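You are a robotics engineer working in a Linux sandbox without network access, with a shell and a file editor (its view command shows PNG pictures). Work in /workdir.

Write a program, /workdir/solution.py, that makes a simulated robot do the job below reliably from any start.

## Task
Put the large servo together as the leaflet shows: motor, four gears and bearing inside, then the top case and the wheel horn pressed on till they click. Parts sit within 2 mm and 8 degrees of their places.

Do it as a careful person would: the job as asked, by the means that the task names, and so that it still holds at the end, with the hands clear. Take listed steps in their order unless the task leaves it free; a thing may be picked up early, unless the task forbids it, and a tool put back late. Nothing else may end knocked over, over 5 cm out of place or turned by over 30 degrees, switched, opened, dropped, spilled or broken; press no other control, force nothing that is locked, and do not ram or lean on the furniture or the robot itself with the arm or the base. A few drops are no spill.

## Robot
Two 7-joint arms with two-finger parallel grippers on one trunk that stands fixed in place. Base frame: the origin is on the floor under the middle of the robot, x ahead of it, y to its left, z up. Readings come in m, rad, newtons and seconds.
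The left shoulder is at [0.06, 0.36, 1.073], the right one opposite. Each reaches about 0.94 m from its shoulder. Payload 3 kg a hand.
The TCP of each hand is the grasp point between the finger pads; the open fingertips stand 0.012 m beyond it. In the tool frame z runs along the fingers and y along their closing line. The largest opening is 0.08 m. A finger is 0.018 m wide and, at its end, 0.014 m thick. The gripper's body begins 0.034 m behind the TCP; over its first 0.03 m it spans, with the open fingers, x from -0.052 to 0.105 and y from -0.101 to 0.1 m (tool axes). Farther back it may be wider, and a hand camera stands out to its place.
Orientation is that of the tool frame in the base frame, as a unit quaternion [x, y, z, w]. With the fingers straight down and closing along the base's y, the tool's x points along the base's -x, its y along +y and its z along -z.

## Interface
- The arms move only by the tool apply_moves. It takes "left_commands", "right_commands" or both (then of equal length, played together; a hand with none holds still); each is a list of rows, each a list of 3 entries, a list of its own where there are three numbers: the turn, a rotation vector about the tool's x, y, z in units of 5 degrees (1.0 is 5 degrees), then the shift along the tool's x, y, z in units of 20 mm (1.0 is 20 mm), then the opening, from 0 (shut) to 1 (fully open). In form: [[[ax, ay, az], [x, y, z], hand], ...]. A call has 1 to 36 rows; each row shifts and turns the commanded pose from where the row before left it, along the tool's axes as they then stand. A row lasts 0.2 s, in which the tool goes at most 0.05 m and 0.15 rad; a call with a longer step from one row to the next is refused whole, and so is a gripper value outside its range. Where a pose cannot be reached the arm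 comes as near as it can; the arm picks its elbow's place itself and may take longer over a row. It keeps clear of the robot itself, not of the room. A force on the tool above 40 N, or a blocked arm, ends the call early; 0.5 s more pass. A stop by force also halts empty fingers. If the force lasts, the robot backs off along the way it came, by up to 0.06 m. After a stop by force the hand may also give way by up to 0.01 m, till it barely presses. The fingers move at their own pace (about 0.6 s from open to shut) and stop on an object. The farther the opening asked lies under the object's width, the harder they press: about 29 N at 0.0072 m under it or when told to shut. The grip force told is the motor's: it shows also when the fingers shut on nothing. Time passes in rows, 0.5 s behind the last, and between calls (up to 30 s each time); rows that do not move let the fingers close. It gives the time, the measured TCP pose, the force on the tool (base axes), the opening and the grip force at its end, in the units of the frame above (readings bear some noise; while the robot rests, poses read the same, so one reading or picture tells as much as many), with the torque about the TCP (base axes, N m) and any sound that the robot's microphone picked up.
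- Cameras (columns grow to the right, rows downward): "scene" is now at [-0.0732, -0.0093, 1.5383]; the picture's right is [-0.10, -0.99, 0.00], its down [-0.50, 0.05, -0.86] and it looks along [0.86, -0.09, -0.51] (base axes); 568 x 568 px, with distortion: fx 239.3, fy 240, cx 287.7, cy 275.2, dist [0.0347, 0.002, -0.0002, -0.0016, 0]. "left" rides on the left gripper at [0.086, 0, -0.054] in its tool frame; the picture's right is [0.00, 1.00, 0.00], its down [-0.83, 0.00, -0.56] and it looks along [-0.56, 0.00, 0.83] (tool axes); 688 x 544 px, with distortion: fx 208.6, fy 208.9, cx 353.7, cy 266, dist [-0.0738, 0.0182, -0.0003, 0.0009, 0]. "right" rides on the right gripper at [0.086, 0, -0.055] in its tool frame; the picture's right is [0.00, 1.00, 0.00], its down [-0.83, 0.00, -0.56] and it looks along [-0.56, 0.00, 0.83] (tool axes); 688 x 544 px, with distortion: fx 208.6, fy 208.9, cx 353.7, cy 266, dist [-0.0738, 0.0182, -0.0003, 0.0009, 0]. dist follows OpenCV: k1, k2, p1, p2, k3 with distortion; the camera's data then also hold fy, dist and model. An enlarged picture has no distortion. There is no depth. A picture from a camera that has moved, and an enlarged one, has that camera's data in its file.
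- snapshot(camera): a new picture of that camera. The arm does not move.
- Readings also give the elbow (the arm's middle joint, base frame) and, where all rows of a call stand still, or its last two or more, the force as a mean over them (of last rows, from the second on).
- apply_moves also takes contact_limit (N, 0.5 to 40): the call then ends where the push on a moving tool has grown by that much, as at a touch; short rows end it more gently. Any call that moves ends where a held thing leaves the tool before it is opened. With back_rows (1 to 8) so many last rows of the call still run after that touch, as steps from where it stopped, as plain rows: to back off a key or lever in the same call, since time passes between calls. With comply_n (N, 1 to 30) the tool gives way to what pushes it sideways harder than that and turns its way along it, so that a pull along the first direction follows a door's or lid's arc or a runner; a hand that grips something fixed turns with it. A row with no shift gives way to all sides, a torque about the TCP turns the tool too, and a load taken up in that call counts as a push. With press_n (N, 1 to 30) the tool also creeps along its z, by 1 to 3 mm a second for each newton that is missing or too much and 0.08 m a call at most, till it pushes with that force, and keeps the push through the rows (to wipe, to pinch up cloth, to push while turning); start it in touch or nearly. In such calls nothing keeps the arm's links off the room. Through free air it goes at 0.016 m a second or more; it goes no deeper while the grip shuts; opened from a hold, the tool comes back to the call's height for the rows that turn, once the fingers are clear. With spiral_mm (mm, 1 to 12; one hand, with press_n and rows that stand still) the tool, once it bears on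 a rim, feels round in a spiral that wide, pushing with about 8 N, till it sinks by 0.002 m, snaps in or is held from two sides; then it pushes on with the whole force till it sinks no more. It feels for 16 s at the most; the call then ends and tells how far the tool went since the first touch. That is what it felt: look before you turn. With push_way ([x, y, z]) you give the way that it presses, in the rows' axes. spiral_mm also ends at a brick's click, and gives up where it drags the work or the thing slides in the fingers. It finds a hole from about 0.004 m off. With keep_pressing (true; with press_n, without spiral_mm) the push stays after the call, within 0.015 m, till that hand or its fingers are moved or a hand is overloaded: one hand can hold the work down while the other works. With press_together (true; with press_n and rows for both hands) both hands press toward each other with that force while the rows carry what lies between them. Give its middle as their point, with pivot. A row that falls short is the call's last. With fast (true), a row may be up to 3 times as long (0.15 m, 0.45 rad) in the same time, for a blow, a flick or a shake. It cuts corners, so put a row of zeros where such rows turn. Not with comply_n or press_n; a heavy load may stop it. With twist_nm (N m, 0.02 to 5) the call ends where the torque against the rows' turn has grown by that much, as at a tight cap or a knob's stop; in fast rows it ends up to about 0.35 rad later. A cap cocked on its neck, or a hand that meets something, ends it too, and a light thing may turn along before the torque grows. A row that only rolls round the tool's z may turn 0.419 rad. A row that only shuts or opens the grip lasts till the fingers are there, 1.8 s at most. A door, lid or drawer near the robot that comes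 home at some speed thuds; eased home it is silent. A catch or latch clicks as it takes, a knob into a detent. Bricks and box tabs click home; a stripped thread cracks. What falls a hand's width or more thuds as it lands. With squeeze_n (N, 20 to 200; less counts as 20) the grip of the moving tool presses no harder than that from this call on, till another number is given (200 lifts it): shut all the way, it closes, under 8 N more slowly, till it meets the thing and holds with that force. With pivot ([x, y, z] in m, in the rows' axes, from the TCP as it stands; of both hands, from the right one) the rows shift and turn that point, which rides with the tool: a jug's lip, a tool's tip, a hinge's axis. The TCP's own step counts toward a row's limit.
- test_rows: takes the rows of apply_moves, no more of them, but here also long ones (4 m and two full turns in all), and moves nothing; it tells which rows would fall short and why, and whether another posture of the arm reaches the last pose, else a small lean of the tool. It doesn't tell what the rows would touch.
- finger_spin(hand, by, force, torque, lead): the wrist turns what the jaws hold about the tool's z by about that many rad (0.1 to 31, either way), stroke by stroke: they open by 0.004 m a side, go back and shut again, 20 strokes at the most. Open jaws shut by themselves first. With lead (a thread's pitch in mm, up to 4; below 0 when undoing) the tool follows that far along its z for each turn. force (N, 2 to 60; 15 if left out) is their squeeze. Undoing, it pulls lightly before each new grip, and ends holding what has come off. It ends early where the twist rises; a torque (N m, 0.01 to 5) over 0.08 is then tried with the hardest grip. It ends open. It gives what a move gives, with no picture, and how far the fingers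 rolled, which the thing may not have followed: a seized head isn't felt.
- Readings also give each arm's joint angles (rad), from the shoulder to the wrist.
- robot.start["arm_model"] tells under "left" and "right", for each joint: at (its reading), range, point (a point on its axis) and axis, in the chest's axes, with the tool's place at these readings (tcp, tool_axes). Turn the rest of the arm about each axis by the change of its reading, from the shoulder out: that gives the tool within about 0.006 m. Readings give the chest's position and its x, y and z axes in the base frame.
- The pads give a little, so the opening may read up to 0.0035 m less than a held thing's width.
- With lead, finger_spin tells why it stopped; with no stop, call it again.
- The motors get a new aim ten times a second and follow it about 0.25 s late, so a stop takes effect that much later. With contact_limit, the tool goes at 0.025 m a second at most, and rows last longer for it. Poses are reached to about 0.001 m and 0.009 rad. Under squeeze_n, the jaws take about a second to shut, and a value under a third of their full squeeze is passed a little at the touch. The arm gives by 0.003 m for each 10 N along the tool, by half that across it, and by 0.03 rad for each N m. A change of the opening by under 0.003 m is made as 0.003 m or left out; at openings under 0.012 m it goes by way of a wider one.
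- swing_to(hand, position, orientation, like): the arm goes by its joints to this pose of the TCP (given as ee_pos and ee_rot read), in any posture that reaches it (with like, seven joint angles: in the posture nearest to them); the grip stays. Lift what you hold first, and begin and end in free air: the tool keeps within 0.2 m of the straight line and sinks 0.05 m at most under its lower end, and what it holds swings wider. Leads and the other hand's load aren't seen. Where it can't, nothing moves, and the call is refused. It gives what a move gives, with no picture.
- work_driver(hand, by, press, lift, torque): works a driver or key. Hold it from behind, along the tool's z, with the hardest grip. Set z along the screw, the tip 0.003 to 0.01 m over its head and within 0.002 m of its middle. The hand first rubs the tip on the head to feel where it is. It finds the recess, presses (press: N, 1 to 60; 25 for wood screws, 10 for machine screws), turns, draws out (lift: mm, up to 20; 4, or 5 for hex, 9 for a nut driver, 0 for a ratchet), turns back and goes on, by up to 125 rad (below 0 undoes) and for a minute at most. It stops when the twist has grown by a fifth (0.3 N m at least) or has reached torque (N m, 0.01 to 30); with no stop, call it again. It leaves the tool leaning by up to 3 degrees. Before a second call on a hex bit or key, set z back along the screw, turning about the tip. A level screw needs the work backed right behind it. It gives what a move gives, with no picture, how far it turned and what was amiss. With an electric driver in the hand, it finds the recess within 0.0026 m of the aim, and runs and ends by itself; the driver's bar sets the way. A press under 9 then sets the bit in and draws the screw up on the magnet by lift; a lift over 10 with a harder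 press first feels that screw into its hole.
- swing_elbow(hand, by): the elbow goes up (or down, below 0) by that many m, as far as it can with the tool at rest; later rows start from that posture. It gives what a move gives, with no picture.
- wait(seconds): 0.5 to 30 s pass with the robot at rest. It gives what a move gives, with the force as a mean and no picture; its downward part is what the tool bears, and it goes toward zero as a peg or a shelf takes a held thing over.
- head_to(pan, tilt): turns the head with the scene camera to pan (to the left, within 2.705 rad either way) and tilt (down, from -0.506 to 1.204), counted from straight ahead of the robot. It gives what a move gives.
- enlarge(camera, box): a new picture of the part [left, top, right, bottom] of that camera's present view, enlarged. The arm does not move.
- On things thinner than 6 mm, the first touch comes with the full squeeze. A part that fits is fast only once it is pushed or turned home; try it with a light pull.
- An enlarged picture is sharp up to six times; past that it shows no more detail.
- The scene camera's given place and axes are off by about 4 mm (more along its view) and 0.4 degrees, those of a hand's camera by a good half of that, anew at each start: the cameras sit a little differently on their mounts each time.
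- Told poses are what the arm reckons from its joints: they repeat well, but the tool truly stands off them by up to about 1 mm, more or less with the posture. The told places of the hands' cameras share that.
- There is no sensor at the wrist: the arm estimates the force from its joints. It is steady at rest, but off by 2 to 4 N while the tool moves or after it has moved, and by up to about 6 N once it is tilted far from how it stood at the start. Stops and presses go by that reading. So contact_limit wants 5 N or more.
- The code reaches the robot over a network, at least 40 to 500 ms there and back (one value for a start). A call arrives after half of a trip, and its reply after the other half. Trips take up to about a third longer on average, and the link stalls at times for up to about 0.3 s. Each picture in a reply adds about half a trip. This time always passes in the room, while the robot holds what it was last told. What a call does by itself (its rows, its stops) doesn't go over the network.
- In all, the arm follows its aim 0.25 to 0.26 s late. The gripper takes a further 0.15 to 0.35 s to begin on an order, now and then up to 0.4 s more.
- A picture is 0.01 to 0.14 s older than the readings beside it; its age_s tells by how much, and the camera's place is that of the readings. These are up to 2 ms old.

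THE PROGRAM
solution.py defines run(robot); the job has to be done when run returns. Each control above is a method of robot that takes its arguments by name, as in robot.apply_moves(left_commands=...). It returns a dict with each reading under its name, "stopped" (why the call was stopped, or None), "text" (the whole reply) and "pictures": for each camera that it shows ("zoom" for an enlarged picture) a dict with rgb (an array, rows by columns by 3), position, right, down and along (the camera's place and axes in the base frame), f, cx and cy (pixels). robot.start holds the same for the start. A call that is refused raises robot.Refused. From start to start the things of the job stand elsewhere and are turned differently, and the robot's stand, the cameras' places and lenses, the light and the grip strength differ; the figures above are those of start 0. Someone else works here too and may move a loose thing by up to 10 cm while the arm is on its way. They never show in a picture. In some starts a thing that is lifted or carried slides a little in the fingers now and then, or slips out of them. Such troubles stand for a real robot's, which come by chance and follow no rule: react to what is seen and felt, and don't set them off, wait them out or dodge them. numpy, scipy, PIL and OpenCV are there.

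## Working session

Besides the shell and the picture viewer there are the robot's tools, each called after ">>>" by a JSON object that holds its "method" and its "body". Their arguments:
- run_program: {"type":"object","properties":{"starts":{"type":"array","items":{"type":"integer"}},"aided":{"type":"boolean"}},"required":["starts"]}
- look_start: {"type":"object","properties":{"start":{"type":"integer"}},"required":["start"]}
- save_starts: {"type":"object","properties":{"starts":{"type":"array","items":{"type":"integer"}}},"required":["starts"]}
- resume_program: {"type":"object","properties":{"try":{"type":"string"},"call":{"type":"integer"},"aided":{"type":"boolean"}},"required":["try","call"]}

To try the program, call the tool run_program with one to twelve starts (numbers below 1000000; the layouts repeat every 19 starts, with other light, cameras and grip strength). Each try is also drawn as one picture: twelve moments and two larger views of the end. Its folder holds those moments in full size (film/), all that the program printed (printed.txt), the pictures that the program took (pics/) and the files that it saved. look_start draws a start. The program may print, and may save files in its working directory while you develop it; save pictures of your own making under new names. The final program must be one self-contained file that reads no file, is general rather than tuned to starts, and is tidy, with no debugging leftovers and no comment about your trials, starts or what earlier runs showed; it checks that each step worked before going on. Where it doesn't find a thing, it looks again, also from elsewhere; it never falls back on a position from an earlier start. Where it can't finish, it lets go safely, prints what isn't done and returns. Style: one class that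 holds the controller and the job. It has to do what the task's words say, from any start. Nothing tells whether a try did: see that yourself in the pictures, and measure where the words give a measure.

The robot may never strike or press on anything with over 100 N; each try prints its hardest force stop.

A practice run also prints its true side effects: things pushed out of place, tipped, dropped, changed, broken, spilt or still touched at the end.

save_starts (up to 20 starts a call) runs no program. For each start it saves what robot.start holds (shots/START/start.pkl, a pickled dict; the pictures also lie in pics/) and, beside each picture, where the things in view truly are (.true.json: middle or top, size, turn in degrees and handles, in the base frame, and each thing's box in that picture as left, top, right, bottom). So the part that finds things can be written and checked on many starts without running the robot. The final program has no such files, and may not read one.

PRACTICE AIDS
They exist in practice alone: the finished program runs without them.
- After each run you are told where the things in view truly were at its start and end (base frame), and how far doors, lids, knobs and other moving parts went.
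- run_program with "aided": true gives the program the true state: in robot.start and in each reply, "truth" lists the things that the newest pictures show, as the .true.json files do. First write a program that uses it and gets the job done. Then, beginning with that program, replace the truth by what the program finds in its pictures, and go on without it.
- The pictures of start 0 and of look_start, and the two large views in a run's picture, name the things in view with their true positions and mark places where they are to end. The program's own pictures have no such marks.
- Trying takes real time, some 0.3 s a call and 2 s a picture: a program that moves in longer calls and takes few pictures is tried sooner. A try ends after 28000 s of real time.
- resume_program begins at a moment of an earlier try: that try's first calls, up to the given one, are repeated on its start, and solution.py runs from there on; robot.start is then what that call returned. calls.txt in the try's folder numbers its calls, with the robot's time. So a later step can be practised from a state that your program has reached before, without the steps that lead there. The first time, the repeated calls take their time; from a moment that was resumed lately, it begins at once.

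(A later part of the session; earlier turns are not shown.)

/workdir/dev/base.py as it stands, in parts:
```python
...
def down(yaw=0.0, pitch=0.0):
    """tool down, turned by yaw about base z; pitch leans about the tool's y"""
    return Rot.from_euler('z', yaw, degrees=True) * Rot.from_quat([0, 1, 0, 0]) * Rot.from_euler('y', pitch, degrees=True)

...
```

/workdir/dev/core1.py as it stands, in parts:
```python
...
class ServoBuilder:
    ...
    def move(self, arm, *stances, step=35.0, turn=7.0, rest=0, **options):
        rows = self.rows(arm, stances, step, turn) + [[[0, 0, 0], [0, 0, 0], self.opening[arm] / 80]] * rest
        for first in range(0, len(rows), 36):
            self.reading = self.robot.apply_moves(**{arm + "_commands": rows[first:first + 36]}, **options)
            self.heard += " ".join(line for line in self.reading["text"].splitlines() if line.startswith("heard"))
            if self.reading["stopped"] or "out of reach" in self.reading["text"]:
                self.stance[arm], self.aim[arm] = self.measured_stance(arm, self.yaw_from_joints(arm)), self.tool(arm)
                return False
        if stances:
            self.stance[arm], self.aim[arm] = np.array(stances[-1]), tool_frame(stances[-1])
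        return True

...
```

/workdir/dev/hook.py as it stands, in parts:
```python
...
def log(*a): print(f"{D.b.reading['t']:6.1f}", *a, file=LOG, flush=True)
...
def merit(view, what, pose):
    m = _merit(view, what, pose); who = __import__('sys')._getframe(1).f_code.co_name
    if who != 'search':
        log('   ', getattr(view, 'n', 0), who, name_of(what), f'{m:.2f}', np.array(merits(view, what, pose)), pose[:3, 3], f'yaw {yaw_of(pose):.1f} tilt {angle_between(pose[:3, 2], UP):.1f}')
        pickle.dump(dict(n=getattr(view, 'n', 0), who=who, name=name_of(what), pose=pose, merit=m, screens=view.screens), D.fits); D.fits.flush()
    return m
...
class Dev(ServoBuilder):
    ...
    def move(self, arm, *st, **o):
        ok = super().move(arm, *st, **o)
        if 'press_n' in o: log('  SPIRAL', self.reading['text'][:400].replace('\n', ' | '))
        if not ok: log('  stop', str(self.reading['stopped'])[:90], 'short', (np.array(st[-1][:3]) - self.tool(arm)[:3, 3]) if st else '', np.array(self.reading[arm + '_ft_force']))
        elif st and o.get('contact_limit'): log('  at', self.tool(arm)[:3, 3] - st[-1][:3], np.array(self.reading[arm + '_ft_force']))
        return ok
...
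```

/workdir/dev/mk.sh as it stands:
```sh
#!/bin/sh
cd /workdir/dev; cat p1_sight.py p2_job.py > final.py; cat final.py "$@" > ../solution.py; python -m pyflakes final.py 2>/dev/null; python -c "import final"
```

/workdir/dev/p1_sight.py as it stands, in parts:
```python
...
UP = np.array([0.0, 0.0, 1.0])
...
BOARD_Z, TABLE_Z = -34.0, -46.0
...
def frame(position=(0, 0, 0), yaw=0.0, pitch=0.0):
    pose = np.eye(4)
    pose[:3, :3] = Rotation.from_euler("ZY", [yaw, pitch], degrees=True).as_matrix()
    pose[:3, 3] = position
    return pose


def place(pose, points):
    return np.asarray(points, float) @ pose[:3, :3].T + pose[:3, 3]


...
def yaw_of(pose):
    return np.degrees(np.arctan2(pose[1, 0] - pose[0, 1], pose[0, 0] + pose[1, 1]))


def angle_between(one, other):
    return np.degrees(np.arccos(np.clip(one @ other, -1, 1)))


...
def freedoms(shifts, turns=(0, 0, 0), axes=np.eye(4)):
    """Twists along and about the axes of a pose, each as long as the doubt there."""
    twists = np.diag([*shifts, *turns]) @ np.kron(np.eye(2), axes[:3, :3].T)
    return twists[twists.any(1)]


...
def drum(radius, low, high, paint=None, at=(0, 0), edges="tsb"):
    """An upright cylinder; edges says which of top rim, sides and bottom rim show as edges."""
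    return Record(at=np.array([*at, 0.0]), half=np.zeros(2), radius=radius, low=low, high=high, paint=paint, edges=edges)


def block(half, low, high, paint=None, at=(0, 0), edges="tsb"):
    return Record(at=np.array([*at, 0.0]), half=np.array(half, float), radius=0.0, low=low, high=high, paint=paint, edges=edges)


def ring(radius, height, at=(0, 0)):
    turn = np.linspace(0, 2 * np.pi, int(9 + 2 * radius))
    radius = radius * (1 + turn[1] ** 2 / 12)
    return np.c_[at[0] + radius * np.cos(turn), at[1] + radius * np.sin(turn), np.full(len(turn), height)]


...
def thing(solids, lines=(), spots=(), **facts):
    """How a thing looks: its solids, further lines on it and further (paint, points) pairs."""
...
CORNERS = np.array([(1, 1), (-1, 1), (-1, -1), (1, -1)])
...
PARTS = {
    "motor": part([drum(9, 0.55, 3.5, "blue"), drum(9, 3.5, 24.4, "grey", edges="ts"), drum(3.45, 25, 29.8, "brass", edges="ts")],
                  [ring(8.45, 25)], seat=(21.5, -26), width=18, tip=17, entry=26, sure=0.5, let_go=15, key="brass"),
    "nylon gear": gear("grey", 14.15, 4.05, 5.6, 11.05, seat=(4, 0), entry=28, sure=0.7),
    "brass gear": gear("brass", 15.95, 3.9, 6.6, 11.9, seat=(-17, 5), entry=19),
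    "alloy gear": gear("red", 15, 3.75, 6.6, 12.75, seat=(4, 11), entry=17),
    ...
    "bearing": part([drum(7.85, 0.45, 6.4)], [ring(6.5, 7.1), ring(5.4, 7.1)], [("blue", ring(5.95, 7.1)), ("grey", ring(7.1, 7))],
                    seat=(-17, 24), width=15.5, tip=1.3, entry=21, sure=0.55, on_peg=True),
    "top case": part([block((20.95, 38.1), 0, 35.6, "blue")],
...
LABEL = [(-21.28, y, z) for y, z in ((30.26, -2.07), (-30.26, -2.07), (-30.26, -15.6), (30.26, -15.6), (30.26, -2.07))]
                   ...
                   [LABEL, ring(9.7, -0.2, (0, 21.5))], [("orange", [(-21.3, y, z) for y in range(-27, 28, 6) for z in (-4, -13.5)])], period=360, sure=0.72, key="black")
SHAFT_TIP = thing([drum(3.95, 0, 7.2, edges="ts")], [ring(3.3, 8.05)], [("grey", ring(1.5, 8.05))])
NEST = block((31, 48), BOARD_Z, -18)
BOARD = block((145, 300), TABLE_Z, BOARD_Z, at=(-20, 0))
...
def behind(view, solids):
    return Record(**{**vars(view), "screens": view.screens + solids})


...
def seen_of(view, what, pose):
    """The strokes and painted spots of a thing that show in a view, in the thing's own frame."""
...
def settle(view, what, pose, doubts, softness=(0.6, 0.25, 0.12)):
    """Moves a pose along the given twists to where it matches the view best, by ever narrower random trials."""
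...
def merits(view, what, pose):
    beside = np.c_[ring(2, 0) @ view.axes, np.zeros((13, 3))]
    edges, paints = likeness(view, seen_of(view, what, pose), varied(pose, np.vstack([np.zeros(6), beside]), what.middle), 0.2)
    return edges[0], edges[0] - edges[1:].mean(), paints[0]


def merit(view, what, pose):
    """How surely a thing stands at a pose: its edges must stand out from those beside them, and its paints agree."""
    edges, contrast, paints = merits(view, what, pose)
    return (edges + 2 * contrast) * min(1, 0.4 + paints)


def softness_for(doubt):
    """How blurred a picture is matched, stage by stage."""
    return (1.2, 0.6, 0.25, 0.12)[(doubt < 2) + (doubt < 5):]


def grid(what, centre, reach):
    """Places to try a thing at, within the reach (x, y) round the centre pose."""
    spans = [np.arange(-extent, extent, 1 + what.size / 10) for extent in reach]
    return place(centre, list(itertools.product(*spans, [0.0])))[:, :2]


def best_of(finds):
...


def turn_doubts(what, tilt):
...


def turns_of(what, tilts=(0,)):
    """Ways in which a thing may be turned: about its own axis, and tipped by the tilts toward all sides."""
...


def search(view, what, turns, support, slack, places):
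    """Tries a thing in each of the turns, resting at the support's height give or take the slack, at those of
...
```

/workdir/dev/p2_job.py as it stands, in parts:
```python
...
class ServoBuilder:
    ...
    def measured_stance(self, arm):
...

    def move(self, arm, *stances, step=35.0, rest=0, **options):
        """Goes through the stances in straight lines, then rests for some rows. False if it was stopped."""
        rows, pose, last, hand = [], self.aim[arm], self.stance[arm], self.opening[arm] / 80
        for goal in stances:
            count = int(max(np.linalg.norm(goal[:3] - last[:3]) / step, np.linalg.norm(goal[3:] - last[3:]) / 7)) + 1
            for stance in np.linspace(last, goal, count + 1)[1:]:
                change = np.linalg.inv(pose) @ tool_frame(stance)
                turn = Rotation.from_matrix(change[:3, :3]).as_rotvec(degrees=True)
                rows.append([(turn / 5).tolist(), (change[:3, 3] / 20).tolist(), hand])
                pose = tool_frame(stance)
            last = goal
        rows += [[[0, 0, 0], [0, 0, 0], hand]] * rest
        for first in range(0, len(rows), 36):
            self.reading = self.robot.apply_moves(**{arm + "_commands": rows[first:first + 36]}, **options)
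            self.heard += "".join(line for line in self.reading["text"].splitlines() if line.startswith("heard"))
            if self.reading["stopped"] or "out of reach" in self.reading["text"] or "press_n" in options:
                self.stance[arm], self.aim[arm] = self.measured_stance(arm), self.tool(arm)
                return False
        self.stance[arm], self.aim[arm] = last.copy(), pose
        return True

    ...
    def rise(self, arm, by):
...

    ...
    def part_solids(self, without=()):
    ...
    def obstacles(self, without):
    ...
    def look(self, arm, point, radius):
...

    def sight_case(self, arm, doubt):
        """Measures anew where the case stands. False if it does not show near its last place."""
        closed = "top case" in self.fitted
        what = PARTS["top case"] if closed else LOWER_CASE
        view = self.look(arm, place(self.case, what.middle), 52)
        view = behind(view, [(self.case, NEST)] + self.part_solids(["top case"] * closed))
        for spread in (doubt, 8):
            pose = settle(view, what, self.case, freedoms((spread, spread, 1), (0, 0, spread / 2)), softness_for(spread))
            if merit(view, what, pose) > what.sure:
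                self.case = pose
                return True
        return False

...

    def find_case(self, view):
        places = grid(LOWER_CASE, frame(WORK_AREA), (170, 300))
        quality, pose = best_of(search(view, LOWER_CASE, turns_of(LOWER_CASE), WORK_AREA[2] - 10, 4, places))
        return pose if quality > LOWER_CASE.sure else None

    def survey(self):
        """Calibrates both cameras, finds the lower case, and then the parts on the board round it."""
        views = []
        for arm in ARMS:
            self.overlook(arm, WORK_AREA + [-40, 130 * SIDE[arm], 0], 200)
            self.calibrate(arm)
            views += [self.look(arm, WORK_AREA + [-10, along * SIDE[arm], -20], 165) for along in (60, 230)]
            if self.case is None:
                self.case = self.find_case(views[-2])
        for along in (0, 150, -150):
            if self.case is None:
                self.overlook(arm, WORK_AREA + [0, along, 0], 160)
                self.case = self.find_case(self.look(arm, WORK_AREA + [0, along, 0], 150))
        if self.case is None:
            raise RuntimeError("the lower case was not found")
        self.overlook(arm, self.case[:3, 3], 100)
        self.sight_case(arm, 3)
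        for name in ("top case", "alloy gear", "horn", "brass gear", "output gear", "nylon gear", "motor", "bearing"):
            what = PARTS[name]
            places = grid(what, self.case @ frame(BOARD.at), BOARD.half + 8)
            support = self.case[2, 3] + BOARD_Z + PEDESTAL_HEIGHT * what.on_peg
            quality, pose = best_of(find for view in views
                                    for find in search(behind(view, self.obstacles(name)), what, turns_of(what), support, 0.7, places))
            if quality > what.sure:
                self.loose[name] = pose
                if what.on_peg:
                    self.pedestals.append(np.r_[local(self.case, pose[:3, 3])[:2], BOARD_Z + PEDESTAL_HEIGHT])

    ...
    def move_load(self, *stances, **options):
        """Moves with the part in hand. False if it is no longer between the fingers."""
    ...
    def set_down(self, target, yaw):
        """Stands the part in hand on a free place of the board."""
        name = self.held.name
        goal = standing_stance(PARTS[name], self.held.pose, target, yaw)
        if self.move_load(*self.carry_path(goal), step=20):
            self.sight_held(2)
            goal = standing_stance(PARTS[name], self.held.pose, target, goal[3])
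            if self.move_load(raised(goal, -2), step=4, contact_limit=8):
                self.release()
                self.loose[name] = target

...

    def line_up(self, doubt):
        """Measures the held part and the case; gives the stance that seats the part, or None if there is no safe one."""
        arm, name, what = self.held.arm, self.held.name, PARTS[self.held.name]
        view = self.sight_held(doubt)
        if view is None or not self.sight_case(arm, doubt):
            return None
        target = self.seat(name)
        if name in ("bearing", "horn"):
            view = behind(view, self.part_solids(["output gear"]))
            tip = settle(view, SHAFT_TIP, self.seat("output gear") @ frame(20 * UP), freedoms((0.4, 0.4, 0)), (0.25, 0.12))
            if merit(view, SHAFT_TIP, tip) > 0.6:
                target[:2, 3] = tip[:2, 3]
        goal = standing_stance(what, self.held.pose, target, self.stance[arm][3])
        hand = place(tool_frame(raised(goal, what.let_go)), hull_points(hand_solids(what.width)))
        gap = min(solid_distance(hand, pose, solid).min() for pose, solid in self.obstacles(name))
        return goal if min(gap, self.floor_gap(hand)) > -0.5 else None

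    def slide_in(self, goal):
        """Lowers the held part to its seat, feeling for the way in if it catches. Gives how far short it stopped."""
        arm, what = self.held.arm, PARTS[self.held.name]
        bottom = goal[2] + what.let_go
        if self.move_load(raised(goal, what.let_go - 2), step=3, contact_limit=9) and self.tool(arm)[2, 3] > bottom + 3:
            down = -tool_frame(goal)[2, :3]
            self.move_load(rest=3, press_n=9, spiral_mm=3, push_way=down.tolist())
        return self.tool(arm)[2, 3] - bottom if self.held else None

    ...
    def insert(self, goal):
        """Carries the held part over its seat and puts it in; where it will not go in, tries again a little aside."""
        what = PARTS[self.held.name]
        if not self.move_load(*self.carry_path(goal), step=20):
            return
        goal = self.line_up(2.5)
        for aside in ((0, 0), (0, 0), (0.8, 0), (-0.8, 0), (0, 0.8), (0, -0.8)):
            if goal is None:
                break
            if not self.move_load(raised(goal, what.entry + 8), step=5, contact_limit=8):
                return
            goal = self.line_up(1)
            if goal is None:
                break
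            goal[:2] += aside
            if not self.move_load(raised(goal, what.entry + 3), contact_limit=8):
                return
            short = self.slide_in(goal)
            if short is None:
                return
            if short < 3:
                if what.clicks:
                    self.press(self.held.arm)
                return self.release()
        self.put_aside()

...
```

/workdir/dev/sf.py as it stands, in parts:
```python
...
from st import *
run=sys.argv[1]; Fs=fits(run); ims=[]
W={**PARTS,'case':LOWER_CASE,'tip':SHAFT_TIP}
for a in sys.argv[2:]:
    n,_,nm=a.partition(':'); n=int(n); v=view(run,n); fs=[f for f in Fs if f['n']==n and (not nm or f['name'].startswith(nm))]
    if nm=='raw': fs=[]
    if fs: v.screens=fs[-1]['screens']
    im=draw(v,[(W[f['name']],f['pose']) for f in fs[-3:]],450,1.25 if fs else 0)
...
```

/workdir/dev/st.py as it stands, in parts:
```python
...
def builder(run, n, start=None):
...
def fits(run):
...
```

View /tmp/a.png

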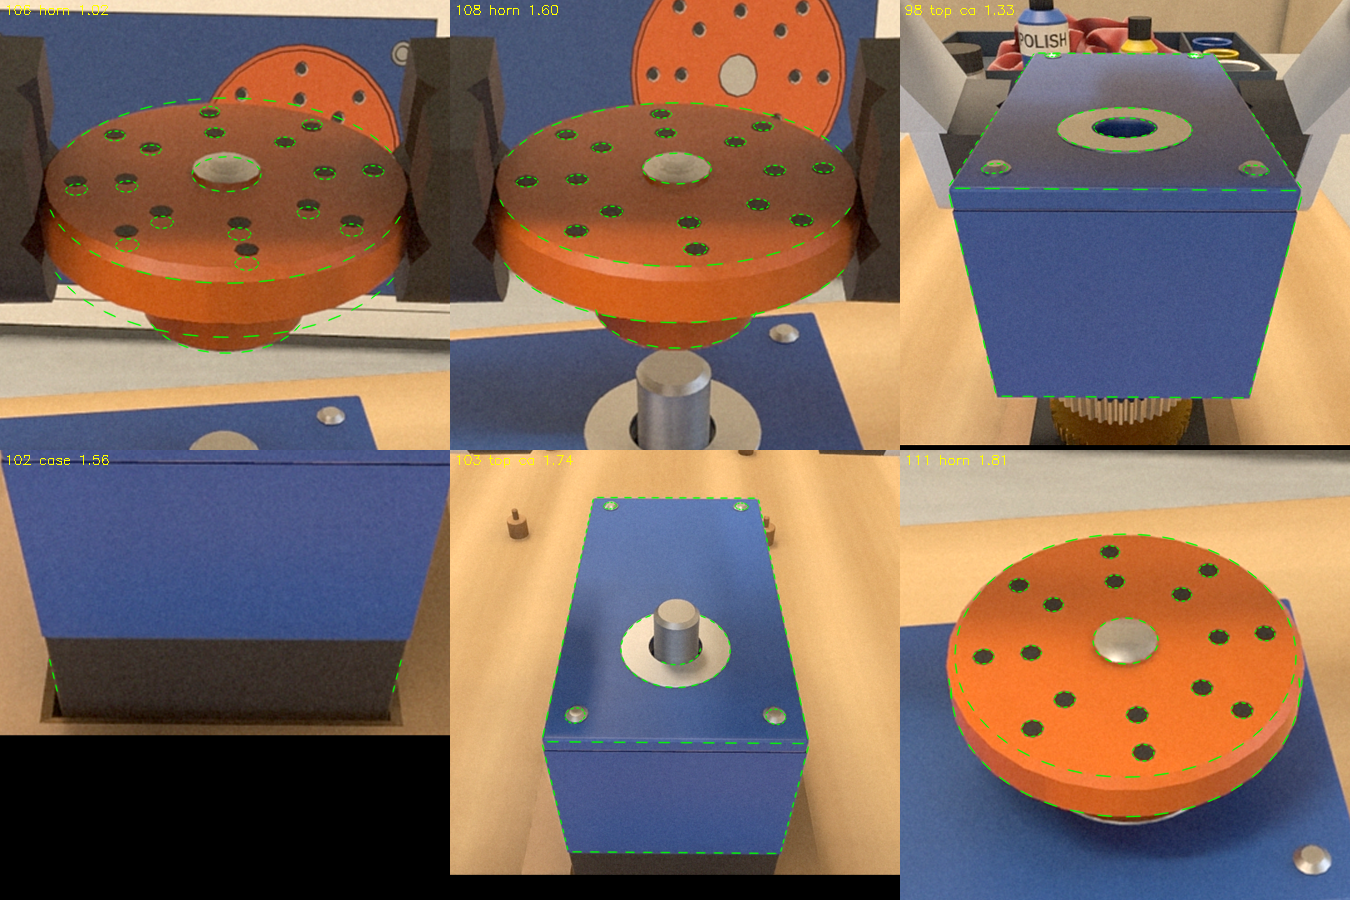

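```bash
cd /workdir/dev; grep -n "spiral\|sank" ../runs/016*/calls.txt | cut -c1-420 | head -3; python - <<'EOF'
s=open('p1_sight.py').read()
a=s.index('LABEL = '); b=s.index('SHAFT_TIP = ')
s=s[:a]+'''LABEL = [(-21.28, y, z) for y, z in ((30.26, -2.87), (-30.26, -2.87), (-30.26, -16.4), (30.26, -16.4), (30.26, -2.87))]
LOWER_CASE = thing([block((20.93, 38), -17.8, -0.8, "black", edges="ts"), drum(3.5, -0.8, 4.2, "brass", (0, -17)),
                    drum(1.52, -0.8, 26.9, at=(0, 4.1), edges="ts"), drum(1.52, 4.2, 22.9, at=(0, -17), edges="ts")]
                   + [block((1.75, 1.75), -0.8, 4.05, at=at, edges="ts") for at in CORNERS * (15.6, 32.8)],
                   [LABEL, ring(9.7, -1, (0, 21.5))], [("orange", [(-21.3, y, z) for y in range(-27, 28, 6) for z in (-4.8, -14.3)])],
                   period=360, sure=0.72, key="black")
'''+s[b:]
s=s.replace("seat=(-17, 24), width=15.5","seat=(-17, 24.5), width=15.5")
a=s.index('def softness_for'); b=s.index('def grid(')
s=s[:a]+'''def locate(view, what, pose, doubts_for, spreads):
    """The best match of a thing near a pose, sought with each of the spreads in turn. None if none convinces."""
    poses = [settle(view, what, pose, doubts_for(spread), (1.2, 0.6, 0.25, 0.12)[(spread < 2) + (spread < 5):]) for spread in spreads]
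    quality, pose = best_of((merit(view, what, pose) - 0.01 * spread, pose) for pose, spread in zip(poses, spreads))
    return pose if quality > what.sure else None


'''+s[b:]
open('p1_sight.py','w').write(s)
s=open('p2_job.py').read()
a=s.index('    def sight_case'); b=s.index('    def find_case')
s=s[:a]+'''    def sight_case(self, arm):
        """Measures anew where the case stands. False if it does not show near its last place."""
        closed = "top case" in self.fitted
        what = PARTS["top case"] if closed else LOWER_CASE
        view = self.look(arm, place(self.case, what.middle), 52)
        view = behind(view, [(self.case, NEST)] + self.part_solids(["top case"] * closed))
        pose = locate(view, what, self.case, lambda spread: freedoms((spread, spread, 1), (0, 0, spread / 2)), (1, 3, 8))
        if pose is not None:
            self.case = pose
        return pose is not None

    def sight_loose(self, arm, name):
        """Measures anew where a loose part stands. False if it does not show near its last place."""
        what, pose = PARTS[name], self.loose[name]
        view = behind(self.look(arm, place(pose, what.middle), 1.3 * what.size + 10), self.obstacles(name))
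        turns = turn_doubts(what, 3 * (angle_between(pose[:3, 2], UP) > 0.1))
        pose = locate(view, what, pose, lambda spread: freedoms((spread, spread, 1.5), turns), (1, 2.5, 4))
        if pose is not None:
            self.loose[name] = pose
        return pose is not None

    def sight_held(self):
        """Measures how the part sits between the fingers. Gives the view, or None if the part is not made out."""
        arm, what = self.held.arm, PARTS[self.held.name]
        view = self.look(arm, place(self.tool(arm) @ self.held.pose, what.middle), 1.2 * what.size + 12)
        tool, spin = self.tool(arm), freedoms((0, 0, 0), (0, 0, 2 * bool(what.period)))
        pose = locate(view, what, tool @ self.held.pose,
                      lambda spread: np.vstack([freedoms((spread, 0.4, spread), (0, 2 * spread, 0), tool), spin]), (0.7, 1.5, 3, 7))
        if pose is None:
            return None
        self.held.pose = np.linalg.inv(tool) @ pose
        return view

    def sight_seated(self, arm, name):
        """How high over its seat a released part sits, or None if it is not there."""
        what, hides_the_case = PARTS[name], name == "top case"
        if not hides_the_case:
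            self.loose[name] = self.seat(name)
            self.sight_case(arm)
            del self.loose[name]
        seat, play = self.seat(name), 1.0 if hides_the_case else 0.3
        view = behind(self.look(arm, place(seat, what.middle), 1.3 * what.size + 10), self.obstacles(name))
        pose = locate(view, what, seat, lambda spread: freedoms((play, play, spread), (0, 0, 2 * bool(what.period))), (1, 3, 6))
        if pose is None or np.linalg.norm((pose - seat)[:2, 3]) > 1.5 + play:
            return None
        return pose[2, 3] - seat[2, 3]

'''+s[b:]
s=s.replace("self.sight_case(arm, 3)","self.sight_case(arm)").replace("self.sight_held(2)","self.sight_held()")
s=s.replace("def line_up(self, doubt):","def line_up(self):").replace("self.sight_held(doubt)","self.sight_held()").replace("self.sight_case(arm, doubt)","self.sight_case(arm)")
s=s.replace("self.line_up(2.5)","self.line_up()").replace("self.line_up(1)","self.line_up()")
s=s.replace('''            if self.reading["stopped"] or "out of reach" in self.reading["text"] or "press_n" in options:
                self.stance[arm], self.aim[arm] = self.measured_stance(arm), self.tool(arm)
''','''            if self.reading["stopped"] or "out of reach" in self.reading["text"]:
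                self.take_bearings(arm)
''')
s=s.replace('''    def move(self, arm, *stances,''','''    def take_bearings(self, arm):
        """Takes the measured pose for the commanded one, which a stop or a press has changed."""
        self.stance[arm], self.aim[arm] = self.measured_stance(arm), self.tool(arm)

    def move(self, arm, *stances,''')
s=s.replace('''            self.move_load(rest=3, press_n=9, spiral_mm=3, push_way=down.tolist())
''','''            if self.move_load(rest=3, press_n=9, spiral_mm=4, push_way=down.tolist()) and not self.reading["stopped"]:
                self.rise(arm, 8)
                self.take_bearings(arm)
''')
open('p2_job.py','w').write(s)
s=open('hook.py').read()
s=s.replace("""who = __import__('sys')._getframe(1).f_code.co_name
""","""who = __import__('sys')._getframe(1).f_code.co_name
    if who == '<genexpr>': who = __import__('sys')._getframe(4).f_code.co_name
""")
s=s.replace("""self.reading['text'][:400].replace('\\n', ' | ')""","""self.reading['stopped'], self.reading['text'].splitlines()[-1][:200]""")
s=s.replace("""        if 'press_n' in o: log(""","""        if 'press_n' in o: print(f"{self.reading['t']:.0f} spiral", self.held.name); log(""")
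open('hook.py','w').write(s)
EOF
./mk.sh hook.py
```

```text
(no output)
```

>>> {"method": "run_program", "body": {"starts": [2,8,12,13]}}

```text
start 2: the program ran to its end; ended at 336 s after 195 calls; force stops 0; side effects: none; picture: runs/017_start2/film.png
truly, at the start (base frame, m): servo motor middle [0.659, -0.153, 0.767], turned 147.0 degrees; nylon gear middle [0.815, 0.175, 0.766], turned -90.0 degrees; brass gear middle [0.705, 0.09, 0.766], turned -90.0 degrees; alloy gear middle [0.815, 0.085, 0.767], turned -90.0 degrees; output gear middle [0.705, 0.18, 0.774], turned -90.0 degrees; ball bearing middle [0.705, -0.155, 0.764], turned -90.0 degrees; servo top case middle [0.868, -0.248, 0.77], turned -123.0 degrees; wheel horn middle [0.673, -0.267, 0.759], turned -132.0 degrees; gear grease jar middle [0.64, 0.32, 0.769], turned -90.0 degrees; canopy polish bottle middle [0.715, 0.32, 0.789], turned -90.0 degrees; lower servo case middle [0.775, -0.04, 0.783], turned -90.0 degrees; servo building board middle [0.755, -0.04, 0.754], turned -90.0 degrees; folded teal t-shirt middle [0.688, -0.485, 0.771], turned -89.0 degrees
truly, at the end (base frame, m): servo motor middle [0.776, -0.02, 0.775], turned -153.0 degrees; nylon gear middle [0.775, -0.037, 0.791], turned 178.0 degrees; brass gear middle [0.775, -0.058, 0.797], turned -37.0 degrees; alloy gear middle [0.775, -0.037, 0.803], turned -140.0 degrees; output gear middle [0.776, -0.058, 0.817], turned -100.0 degrees; ball bearing middle [0.776, -0.057, 0.814], turned -57.0 degrees; servo top case middle [0.848, -0.18, 0.77], turned -118.0 degrees; wheel horn middle [0.673, -0.267, 0.759], turned -132.0 degrees; gear grease jar middle [0.64, 0.32, 0.769], turned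 -90.0 degrees; folded teal t-shirt middle [0.688, -0.485, 0.771], turned -89.0 degrees; canopy polish bottle middle [0.715, 0.32, 0.789], turned -90.0 degrees; folded teal t-shirt middle [0.697, -0.492, 0.75], turned -91.0 degrees; red towel middle [0.73, 0.487, 0.763], its own corners [[0.682, 0.47, 0.745], [0.672, 0.405, 0.746], [0.792, 0.502, 0.745], [0.777, 0.589, 0.752]], 21% lying open; caddy middle [0.745, 0.485, 0.756], turned -90.0 degrees; bearing oil bottle middle [0.79, 0.32, 0.78], turned -90.0 degrees
300 pick top case False right cost 9 pick [ 867. -250.  783.   57.  -20.] put [776. -41. 817.  90. -20.] jaws 58.4
307 inspect top case [ 868. -249.  771.] True [ 814. -206.  780.] tilt 49
307 plan_by_way_of_board top case None
Stopped: the top case cannot be taken as it lies. Not fitted: top case, horn.

start 8: the program ran to its end; ended at 273 s after 167 calls; force stops 0; side effects: none; picture: runs/017_start8/film.png
truly, at the start (base frame, m): servo motor middle [0.697, -0.015, 0.767], turned -57.0 degrees; nylon gear middle [0.815, 0.225, 0.766], turned -90.0 degrees; brass gear middle [0.705, 0.14, 0.766], turned -90.0 degrees; alloy gear middle [0.815, 0.135, 0.767], turned -90.0 degrees; output gear middle [0.705, 0.23, 0.774], turned -90.0 degrees; ball bearing middle [0.705, -0.105, 0.764], turned -90.0 degrees; servo top case middle [0.813, -0.249, 0.77], turned -25.0 degrees; wheel horn middle [0.614, -0.192, 0.759], turned -38.0 degrees; gear grease jar middle [0.64, 0.37, 0.769], turned -90.0 degrees; canopy polish bottle middle [0.715, 0.37, 0.789], turned -90.0 degrees; folded teal t-shirt middle [0.688, -0.435, 0.771], turned -89.0 degrees; bearing oil bottle middle [0.79, 0.37, 0.78], turned -90.0 degrees; folded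 teal t-shirt middle [0.697, -0.442, 0.75], turned -91.0 degrees
truly, at the end (base frame, m): servo motor middle [0.775, 0.03, 0.775], turned 0.0 degrees; nylon gear middle [0.776, 0.013, 0.791], turned -160.0 degrees; brass gear middle [0.776, -0.008, 0.797], turned -130.0 degrees; alloy gear middle [0.776, 0.013, 0.803], turned -158.0 degrees; output gear middle [0.775, -0.008, 0.817], turned -179.0 degrees; ball bearing middle [0.705, -0.105, 0.764], turned -90.0 degrees; servo top case middle [0.811, -0.149, 0.77], turned -13.0 degrees; wheel horn middle [0.614, -0.192, 0.759], turned -38.0 degrees; gear grease jar middle [0.64, 0.37, 0.769], turned -90.0 degrees; folded teal t-shirt middle [0.688, -0.435, 0.771], turned -89.0 degrees; canopy polish bottle middle [0.715, 0.37, 0.789], turned -90.0 degrees; folded teal t-shirt middle [0.697, -0.442, 0.75], turned -91.0 degrees; red towel middle [0.73, 0.537, 0.763], its own corners [[0.682, 0.52, 0.745], [0.672, 0.455, 0.746], [0.792, 0.552, 0.745], [0.777, 0.639, 0.752]], 21% lying open; bearing oil bottle middle [0.79, 0.37, 0.78], turned -90.0 degrees; caddy middle [0.745, 0.535, 0.756], turned -90.0 degrees
247 pick bearing False right cost 17 pick [ 867. -280.  774.  -20.  -14.] put [775.  -9. 825.  20. -14.] jaws 31.5
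252 inspect bearing [ 868. -281.  763.] True [ 884. -283.  754.] tilt 129
252 plan_by_way_of_board bearing None
Stopped: the bearing cannot be taken as it lies. Not fitted: bearing, top case, horn.

start 12: the program ran to its end; ended at 415 s after 245 calls; force stops 0; side effects: none; picture: runs/017_start12/film.png
truly, at the start (base frame, m): servo motor middle [0.686, 0.057, 0.767], turned -127.0 degrees; nylon gear middle [0.815, 0.225, 0.766], turned -90.0 degrees; brass gear middle [0.705, 0.14, 0.766], turned -90.0 degrees; alloy gear middle [0.815, 0.135, 0.767], turned -90.0 degrees; output gear middle [0.705, 0.23, 0.774], turned -90.0 degrees; ball bearing middle [0.705, -0.105, 0.764], turned -90.0 degrees; servo top case middle [0.843, -0.224, 0.77], turned -157.0 degrees; wheel horn middle [0.641, -0.222, 0.759], turned -159.0 degrees; gear grease jar middle [0.64, 0.37, 0.769], turned -90.0 degrees; canopy polish bottle middle [0.715, 0.37, 0.789], turned -90.0 degrees; folded teal t-shirt middle [0.688, -0.435, 0.771], turned -89.0 degrees; folded teal t-shirt middle [0.697, -0.442, 0.75], turned -91.0 degrees; bearing oil bottle middle [0.79, 0.37, 0.78], turned -90.0 degrees; red towel middle [0.73, 0.537, 0.763], its own corners [[0.682, 0.52, 0.745], [0.672, 0.455, 0.746], [0.792, 0.552, 0.745], [0.777, 0.639, 0.752]], 21% lying open; lower servo case middle [0.775, 0.01, 0.783], turned -90.0 degrees; servo building board middle [0.755, 0.01, 0.754], turned -90.0 degrees
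truly, at the end (base frame, m): servo motor middle [0.775, 0.031, 0.775], turned -77.0 degrees; nylon gear middle [0.776, 0.014, 0.791], turned -159.0 degrees; brass gear middle [0.776, -0.007, 0.797], turned -128.0 degrees; alloy gear middle [0.776, 0.014, 0.803], turned -149.0 degrees; output gear middle [0.775, -0.007, 0.817], turned -178.0 degrees; ball bearing middle [0.775, -0.007, 0.814], turned -60.0 degrees; servo top case middle [0.776, 0.01, 0.804], turned -90.0 degrees; wheel horn middle [0.775, -0.007, 0.83], turned -89.0 degrees; gear grease jar middle [0.64, 0.37, 0.769], turned -90.0 degrees; folded teal t-shirt middle [0.688, -0.435, 0.771], turned -89.0 degrees; canopy polish bottle middle [0.715, 0.37, 0.789], turned -90.0 degrees; folded teal t-shirt middle [0.697, -0.442, 0.75], turned -91.0 degrees; red towel middle [0.73, 0.537, 0.763], its own corners [[0.682, 0.52, 0.745], [0.672, 0.455, 0.746], [0.792, 0.552, 0.745], [0.777, 0.639, 0.752]], 21% lying open; bearing oil bottle middle [0.79, 0.37, 0.78], turned -90.0 degrees; caddy middle [0.745, 0.535, 0.756], turned -90.0 degrees
316 sight_seated bearing 1.1251621284930025
The servo is assembled.

start 13: the program ran to its end; ended at 443 s after 273 calls; force stops 0; side effects: none; picture: runs/017_start13/film.png
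truly, at the start (base frame, m): servo motor middle [0.822, 0.076, 0.767], turned 126.0 degrees; nylon gear middle [0.815, 0.275, 0.766], turned -90.0 degrees; brass gear middle [0.705, 0.19, 0.766], turned -90.0 degrees; alloy gear middle [0.815, 0.185, 0.767], turned -90.0 degrees; output gear middle [0.705, 0.28, 0.774], turned -90.0 degrees; ball bearing middle [0.705, -0.055, 0.764], turned -90.0 degrees; servo top case middle [0.741, -0.16, 0.77], turned 27.0 degrees; wheel horn middle [0.72, -0.228, 0.759], turned 1.0 degrees; folded teal t-shirt middle [0.688, -0.385, 0.771], turned -89.0 degrees; folded teal t-shirt middle [0.697, -0.392, 0.75], turned -91.0 degrees; gear grease jar middle [0.64, 0.42, 0.769], turned -90.0 degrees; canopy polish bottle middle [0.715, 0.42, 0.789], turned -90.0 degrees; lower servo case middle [0.775, 0.06, 0.783], turned -90.0 degrees; servo building board middle [0.755, 0.06, 0.754], turned -90.0 degrees
truly, at the end (base frame, m): servo motor middle [0.775, 0.082, 0.775], turned -163.0 degrees; nylon gear middle [0.776, 0.064, 0.791], turned -141.0 degrees; brass gear middle [0.776, 0.043, 0.797], turned -148.0 degrees; alloy gear middle [0.776, 0.064, 0.803], turned -170.0 degrees; output gear middle [0.776, 0.044, 0.817], turned -78.0 degrees; ball bearing middle [0.776, 0.044, 0.814], turned -89.0 degrees; servo top case middle [0.776, 0.061, 0.804], turned -90.0 degrees; wheel horn middle [0.776, 0.044, 0.83], turned 92.0 degrees; gear grease jar middle [0.64, 0.42, 0.769], turned -90.0 degrees; folded teal t-shirt middle [0.688, -0.385, 0.771], turned -89.0 degrees; canopy polish bottle middle [0.715, 0.42, 0.789], turned -90.0 degrees; folded teal t-shirt middle [0.697, -0.392, 0.75], turned -91.0 degrees; bearing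 oil bottle middle [0.79, 0.42, 0.78], turned -90.0 degrees; red towel middle [0.73, 0.587, 0.763], its own corners [[0.682, 0.57, 0.745], [0.672, 0.505, 0.746], [0.792, 0.602, 0.745], [0.777, 0.689, 0.752]], 21% lying open; caddy middle [0.745, 0.585, 0.756], turned -90.0 degrees
89 LOST motor [819.  76. 815.] 
92 inspect motor [819.  76. 815.] True [819.  81. 751.] tilt 0
202 spiral brass gear
318 spiral bearing
325 plan_by_way_of_board top case right cost 8 pick [ 741. -160.  781.  206.   -8.] put [ 705. -139.  781.   45.   -8.]
The servo is assembled.
```

```bash
cd /workdir/runs; awk '$1>285' 017_start2/log.txt | cut -c1-170; grep survey 017_start8/log.txt; awk '$1>235' 017_start8/log.txt | cut -c1-170; cd ../dev; python sf.py 017_start8 1:raw 2:raw 3:raw 4:raw 5:raw $(ls ../runs/017_start8/v*.pkl | tail -1 | sed 's/.*v0*\([0-9]*\).pkl/\1/'):raw
```

```text
 285.1     51 sight_case case 1.21 [0.67 0.27 0.69] [776.17 -40.5  787.16] yaw -0.5 tilt 0.0
 285.1     51 sight_case case 1.21 [0.67 0.27 0.69] [776.17 -40.5  787.16] yaw -0.5 tilt 0.0
 285.1     51 sight_case case 1.21 [0.67 0.27 0.69] [776.17 -40.5  787.16] yaw -0.4 tilt 0.0
 285.1     50 line_up tip 1.48 [0.65 0.41 0.74] [776.17 -57.87 824.16] yaw -0.5 tilt 0.0
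 285.1 line_up bearing [776.62 -57.62 827.24  50.    -8.35] hold [ 2.74  0.19 15.35] (1.1s)
 286.8   at [-0.12 -0.38  0.46] [-0.1  0.1 -0.3]
 289.2   at [0.08 0.42 2.06] [-1.3 -1.5  3.7]
 289.2 slide_in bearing short 0.058103428873778284 (0.0s)
 293.6     52 sight_case case 1.23 [0.67 0.28 0.68] [775.87 -40.15 787.09] yaw -0.4 tilt 0.0
 293.6     52 sight_case case 1.23 [0.67 0.28 0.68] [775.87 -40.15 787.11] yaw -0.4 tilt 0.0
 293.6     52 sight_case case 1.23 [0.67 0.28 0.68] [775.87 -40.15 787.1 ] yaw -0.4 tilt 0.0
 295.6     53 sight_seated bearing 1.24 [0.69 0.28 0.94] [775.94 -57.48 812.42] yaw -0.4 tilt 0.0
 295.6     53 sight_seated bearing 1.24 [0.69 0.28 0.94] [775.82 -57.57 812.6 ] yaw -0.4 tilt 0.0
 295.6     53 sight_seated bearing 1.24 [0.69 0.28 0.94] [775.8  -57.6  812.64] yaw -0.4 tilt 0.0
 295.6 sight_seated bearing 0.8283834705391655 (1.0s)
 299.9     54 sight_loose top case 0.10 [0.17 0.04 0.  ] [ 866.55 -247.62  753.12] yaw -28.0 tilt 0.0
 299.9     54 sight_loose top case 0.11 [0.17 0.05 0.  ] [ 866.95 -246.74  752.84] yaw -28.1 tilt 0.0
 299.9     54 sight_loose top case 0.12 [0.17 0.04 0.06] [ 870.95 -240.31  755.53] yaw -28.3 tilt 0.0
 299.9 pick top case False right cost 9 pick [ 867. -250.  783.   57.  -20.] put [776. -41. 817.  90. -20.] jaws 58.4 (0.6s)
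 306.6 inspect top case [ 868. -249.  771.] True [ 814. -206.  780.] tilt 49 (25.0s)
 306.6 plan_by_way_of_board top case None (2.1s)
  37.4 survey {'left': array([-1.42, -0.25, -4.  ]), 'right': array([-0.25, -1.19,  2.41])} missing [] {'top case': [812.0, -250.0, 751.0], 'alloy gear': [814.0, 135.0, 759.0], 'horn': [613.0, -192.0, 751.0], 'brass gear': [704.0, 140.0, 759.0], 'output gear': [705.0, 230.0, 759.0], 'nylon gear': [814.0, 224.0, 759.0], 'motor': [696.0, -15.0, 751.0], 'bearing': [868.0, -281.0, 759.0]} (29.8s)
 235.1     44 sight_case case 1.32 [0.7  0.33 0.57] [775.2    8.65 785.11] yaw -0.0 tilt 0.0
 235.1     44 sight_case case 1.32 [0.7  0.33 0.57] [775.2    8.65 785.11] yaw -0.0 tilt 0.0
 235.1     44 sight_case case 1.33 [0.7  0.33 0.57] [775.2    8.65 785.11] yaw -0.0 tilt 0.0
 237.1     45 sight_seated output gear 1.34 [0.61 0.36 0.99] [774.97  -8.11 802.14] yaw -0.0 tilt 0.0
 237.1     45 sight_seated output gear 1.33 [0.61 0.36 0.99] [775.02  -8.16 802.06] yaw -0.0 tilt 0.0
 237.1     45 sight_seated output gear 1.33 [0.61 0.36 0.99] [775.05  -8.2  802.  ] yaw -0.0 tilt 0.0
 237.1 sight_seated output gear 0.029625694003584613 (1.2s)
 247.2     46 sight_loose bearing 0.26 [0.29 0.09 0.14] [ 870.77 -277.81  762.06] yaw 0.0 tilt 0.0
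 247.2     46 sight_loose bearing 0.26 [0.31 0.11 0.09] [ 874.13 -277.31  759.45] yaw 0.0 tilt 0.0
 247.2     46 sight_loose bearing 0.25 [0.3  0.1  0.09] [ 875.01 -277.63  758.71] yaw 0.0 tilt 0.0
 247.2 pick bearing False right cost 17 pick [ 867. -280.  774.  -20.  -14.] put [775.  -9. 825.  20. -14.] jaws 31.5 (0.3s)
 252.4 inspect bearing [ 868. -281.  763.] True [ 884. -283.  754.] tilt 129 (6.1s)
 252.4 plan_by_way_of_board bearing None (11.3s)
```

View /tmp/a.png

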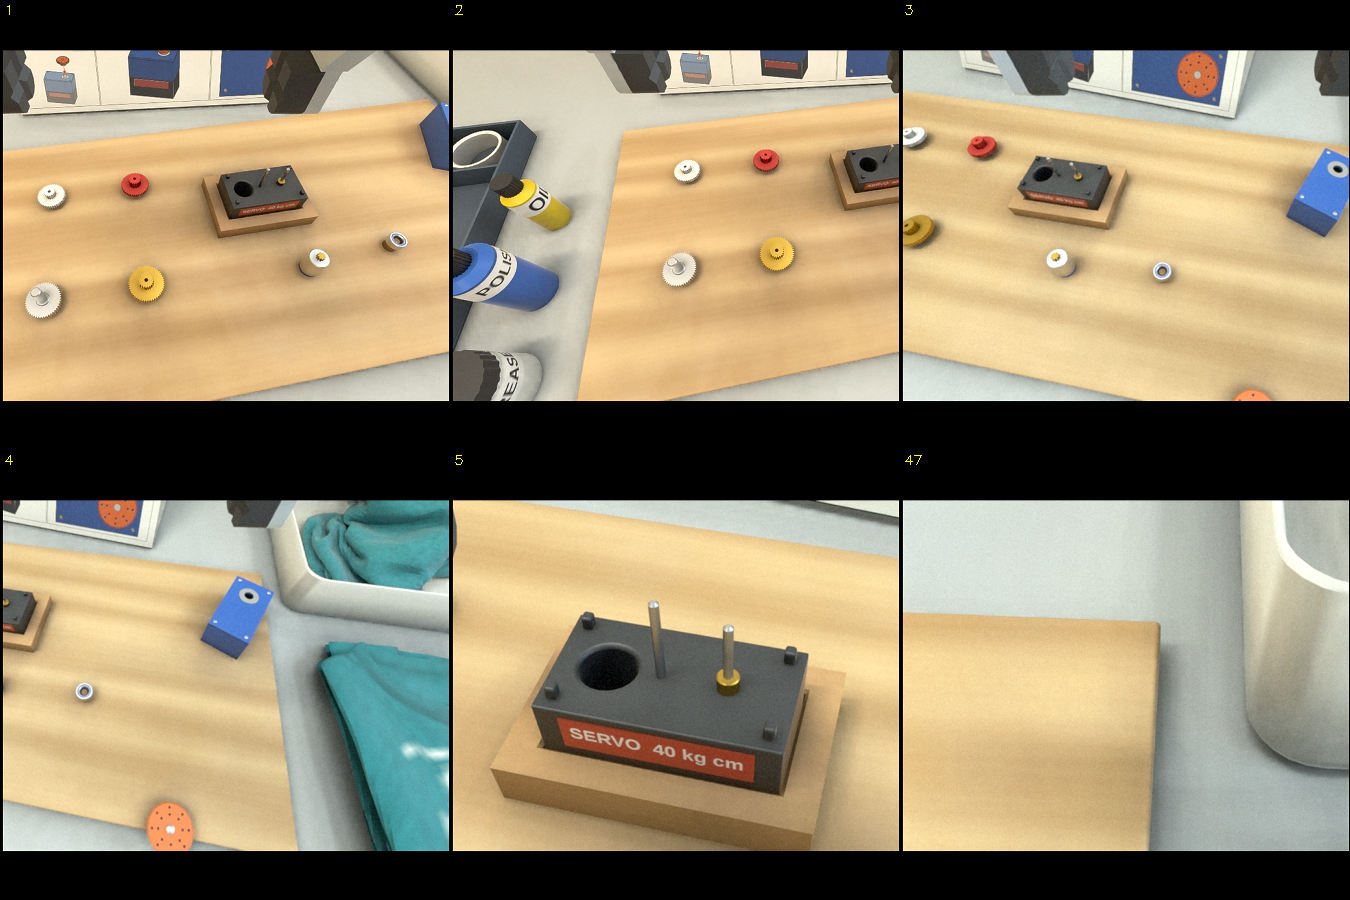

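```bash
cd /workdir/dev; cat > t10.py <<'EOF'
from st import *
run='017_start8'; b,d=builder(run,6)
name='bearing'; what=PARTS[name]; b.loose.pop(name); b.pedestals=b.pedestals[:-1]
print({n:(p[:3,3].round(),round(yaw_of(p))) for n,p in b.loose.items() if n=='top case'})
places=grid(what,b.case@frame(BOARD.at),BOARD.half+8); sup=b.case[2,3]+BOARD_Z+8
for n in (1,3,4):
    v=behind(view(run,n),b.obstacles(name))
    for q,p in search(v,what,turns_of(what),sup,.7,places): print(n,round(q,2),np.array(merits(v,what,p)),p[:3,3],len(seen_of(v,what,p).lines))
EOF
python t10.py; grep -h -i -B3 -A2 "left the tool" ../runs/011_start2/calls.txt | cut -c1-250 | head -20; grep -i -E "lost|slip" ../runs/011_start2/printed.txt | head; awk '$1>80 && $1<90' ../runs/017_start13/log.txt | cut -c1-200 | tail -5; grep -B2 -A1 -n "left the tool" ../runs/017_start13/calls.txt | cut -c1-300
```

```text
{'top case': (array([ 812., -250.,  751.]), 65)}
1 0.82 [0.71 0.07 0.56] [ 704.42 -104.98  758.83] 79
1 0.46 [0.42 0.03 0.55] [ 780.02 -203.14  758.73] 79
1 0.85 [0.69 0.13 0.5 ] [ 868.11 -280.58  758.81] 6
3 0.6 [0.72 0.08 0.29] [ 705.6  -104.89  758.76] 79
3 0.68 [0.56 0.06 0.66] [ 781.3  -220.47  758.68] 52
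3 0.47 [0.44 0.03 0.54] [ 777.07 -228.94  758.58] 54
4 0.59 [0.72 0.07 0.29] [ 705.48 -104.93  758.74] 79
4 0.64 [0.55 0.05 0.66] [ 780.61 -220.89  758.72] 54
4 0.64 [0.55 0.05 0.64] [ 780.48 -221.    758.73] 54
  LOST brass gear 2.2 stopped in row 7 (right hand): the held thing left the tool;  part at [736.  25. 799.] from [705.  90. 760.]
  80.1   at [-0.02  0.26 -0.2 ] [-0.8  2.8  1.7]
  81.8 pick motor True left cost 8 pick [820.  76. 783.   0. -27.] put [776.  83. 791. -90. -27.] jaws 16.4 (0.6s)
  83.1   stop stopped in row 4 (left hand): the held thing left the tool; the commanded pose is now the  short [-40.81   5.99  29.27] [-1.5  2.1 -0.9]
  88.8 LOST motor [818.52  76.19 814.9 ]
```

```bash
cd /workdir/dev; cat > ms.py <<'EOF'
from st import *
import glob, collections
T=collections.defaultdict(list)
for r in sorted(sum((glob.glob(f'../runs/{a}*') for a in sys.argv[1:]),[])):
    r=r.split('/')[-1]; best={}
    for f in fits(r):
        k=(f['n'],f['who'],f['name']); best[k]=max(best.get(k,0),f['merit'])
    for (n,w,nm),m in best.items(): T[nm,w].append((round(float(m),2),r[:3]+r[9:],n))
for k in sorted(T):
    L=sorted(T[k]); print(k,len(L),'med',L[len(L)//2][0],' '.join(f'{m}({r}:{n})' for m,r,n in L[:3]))
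EOF
python ms.py 016 017
```

```text
('alloy gear', 'sight_held') 10 med 1.53 1.42(0178:34) 1.45(0178:32) 1.5(01712:32)
('alloy gear', 'sight_loose') 10 med 1.55 1.45(01712:31) 1.52(0163:31) 1.54(01713:34)
('alloy gear', 'sight_seated') 5 med 1.53 1.49(01712:37) 1.52(0172:37) 1.53(0163:37)
('bearing', 'sight_held') 20 med 1.14 0.78(0163:50) 0.8(0163:52) 0.8(0163:54)
('bearing', 'sight_loose') 17 med 1.36 0.26(0178:46) 1.24(0163:70) 1.24(0163:78)
('bearing', 'sight_seated') 8 med 1.23 1.18(0163:93) 1.19(0163:77) 1.21(0163:85)
('brass gear', 'sight_held') 10 med 1.68 1.59(0172:24) 1.63(0178:26) 1.64(0172:26)
('brass gear', 'sight_loose') 10 med 1.59 1.5(0172:22) 1.55(01713:25) 1.55(0172:23)
('brass gear', 'sight_seated') 5 med 1.52 1.47(0163:29) 1.5(0172:29) 1.52(01713:32)
('case', 'sight_case') 116 med 1.3 0.93(01712:36) 0.96(01712:33) 0.98(01712:35)
('horn', 'sight_held') 6 med 1.6 1.02(0163:106) 1.29(01713:69) 1.31(01713:71)
('horn', 'sight_loose') 6 med 1.71 1.58(01713:67) 1.67(01713:68) 1.68(01712:61)
('horn', 'sight_seated') 3 med 1.82 1.81(0163:111) 1.82(01713:74) 1.88(01712:68)
('motor', 'sight_held') 10 med 1.45 1.26(0178:10) 1.3(01712:10) 1.31(0163:10)
('motor', 'sight_loose') 12 med 1.49 0.94(01713:7) 1.32(01713:10) 1.41(0163:7)
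('motor', 'sight_seated') 5 med 1.64 1.6(0163:13) 1.62(0172:13) 1.64(0178:13)
('nylon gear', 'sight_held') 10 med 1.21 1.11(01713:19) 1.14(0163:18) 1.16(0163:16)
('nylon gear', 'sight_loose') 10 med 1.3 1.25(01712:14) 1.26(0163:14) 1.26(0178:14)
('nylon gear', 'sight_seated') 5 med 1.37 1.32(01712:21) 1.35(0178:21) 1.37(0163:21)
('output gear', 'sight_held') 10 med 1.19 1.1(0163:40) 1.1(01712:40) 1.13(01712:42)
('output gear', 'sight_loose') 10 med 1.21 1.11(0178:38) 1.17(01712:38) 1.17(01713:41)
('output gear', 'sight_seated') 5 med 1.33 1.25(01712:45) 1.26(0163:45) 1.33(0172:45)
('pads', 'calibrate') 5 med 2.09 2.07(0172:0) 2.07(0178:0) 2.09(0163:0)
('tip', 'line_up') 26 med 1.4 0.0(0163:52) 0.0(0163:56) 0.0(0163:58)
('top case', 'sight_case') 9 med 1.61 1.52(01712:66) 1.55(01713:72) 1.59(0163:109)
('top case', 'sight_held') 8 med 1.35 1.27(01712:58) 1.3(01712:56) 1.33(0163:98)
('top case', 'sight_loose') 9 med 1.74 0.12(0172:54) 1.47(01713:61) 1.66(01712:55)
('top case', 'sight_seated') 3 med 1.74 1.71(01713:66) 1.74(0163:103) 1.85(01712:60)
```

```bash
cd /workdir/dev; python - <<'EOF'
s=open('sf.py').read()
s=s.replace("    if fs: v.screens","    fs=[max((f for f in fs if f['name']==k),key=lambda f:f['merit']) for k in dict.fromkeys(f['name'] for f in fs)]\n    if fs: v.screens")
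s=s.replace("run=sys.argv[1]; Fs=fits(run); ims=[]","ims=[]").replace("for a in sys.argv[2:]:\n","for a in sys.argv[1:]:\n    if 'start' in a: run=a; Fs=fits(run); continue\n")
open('sf.py','w').write(s)
EOF
python sf.py 017_start13 6 7 69:horn 017_start12 36 016_start3 50:bear 017_start2 55:raw; awk '$1>70 && $1<83' ../runs/017_start13/log.txt | cut -c1-150
```

```text
  74.8     6 sight_loose motor 1.61 [0.69 0.46 0.76] [822.08  76.2  752.  ] yaw 0.0 tilt 0.0
  74.8     6 sight_loose motor 1.61 [0.69 0.46 0.76] [822.09  76.2  751.99] yaw 0.0 tilt 0.0
  74.8     6 sight_loose motor 1.60 [0.69 0.45 0.76] [822.1   76.2  751.98] yaw 0.0 tilt 0.0
  77.4   at [ 0.58 -0.2   0.22] [-1.3  2.9  0. ]
  78.6     7 sight_loose motor 0.93 [0.53 0.22 0.56] [822.49  75.94 753.02] yaw 0.0 tilt 0.0
  78.6     7 sight_loose motor 0.87 [0.55 0.21 0.51] [825.9   75.93 751.39] yaw 0.0 tilt 0.0
  78.6     7 sight_loose motor 0.94 [0.56 0.24 0.52] [836.33  76.24 749.13] yaw 0.0 tilt 0.0
  80.1   at [-0.02  0.26 -0.2 ] [-0.8  2.8  1.7]
  81.8 pick motor True left cost 8 pick [820.  76. 783.   0. -27.] put [776.  83. 791. -90. -27.] jaws 16.4 (0.6s)
```

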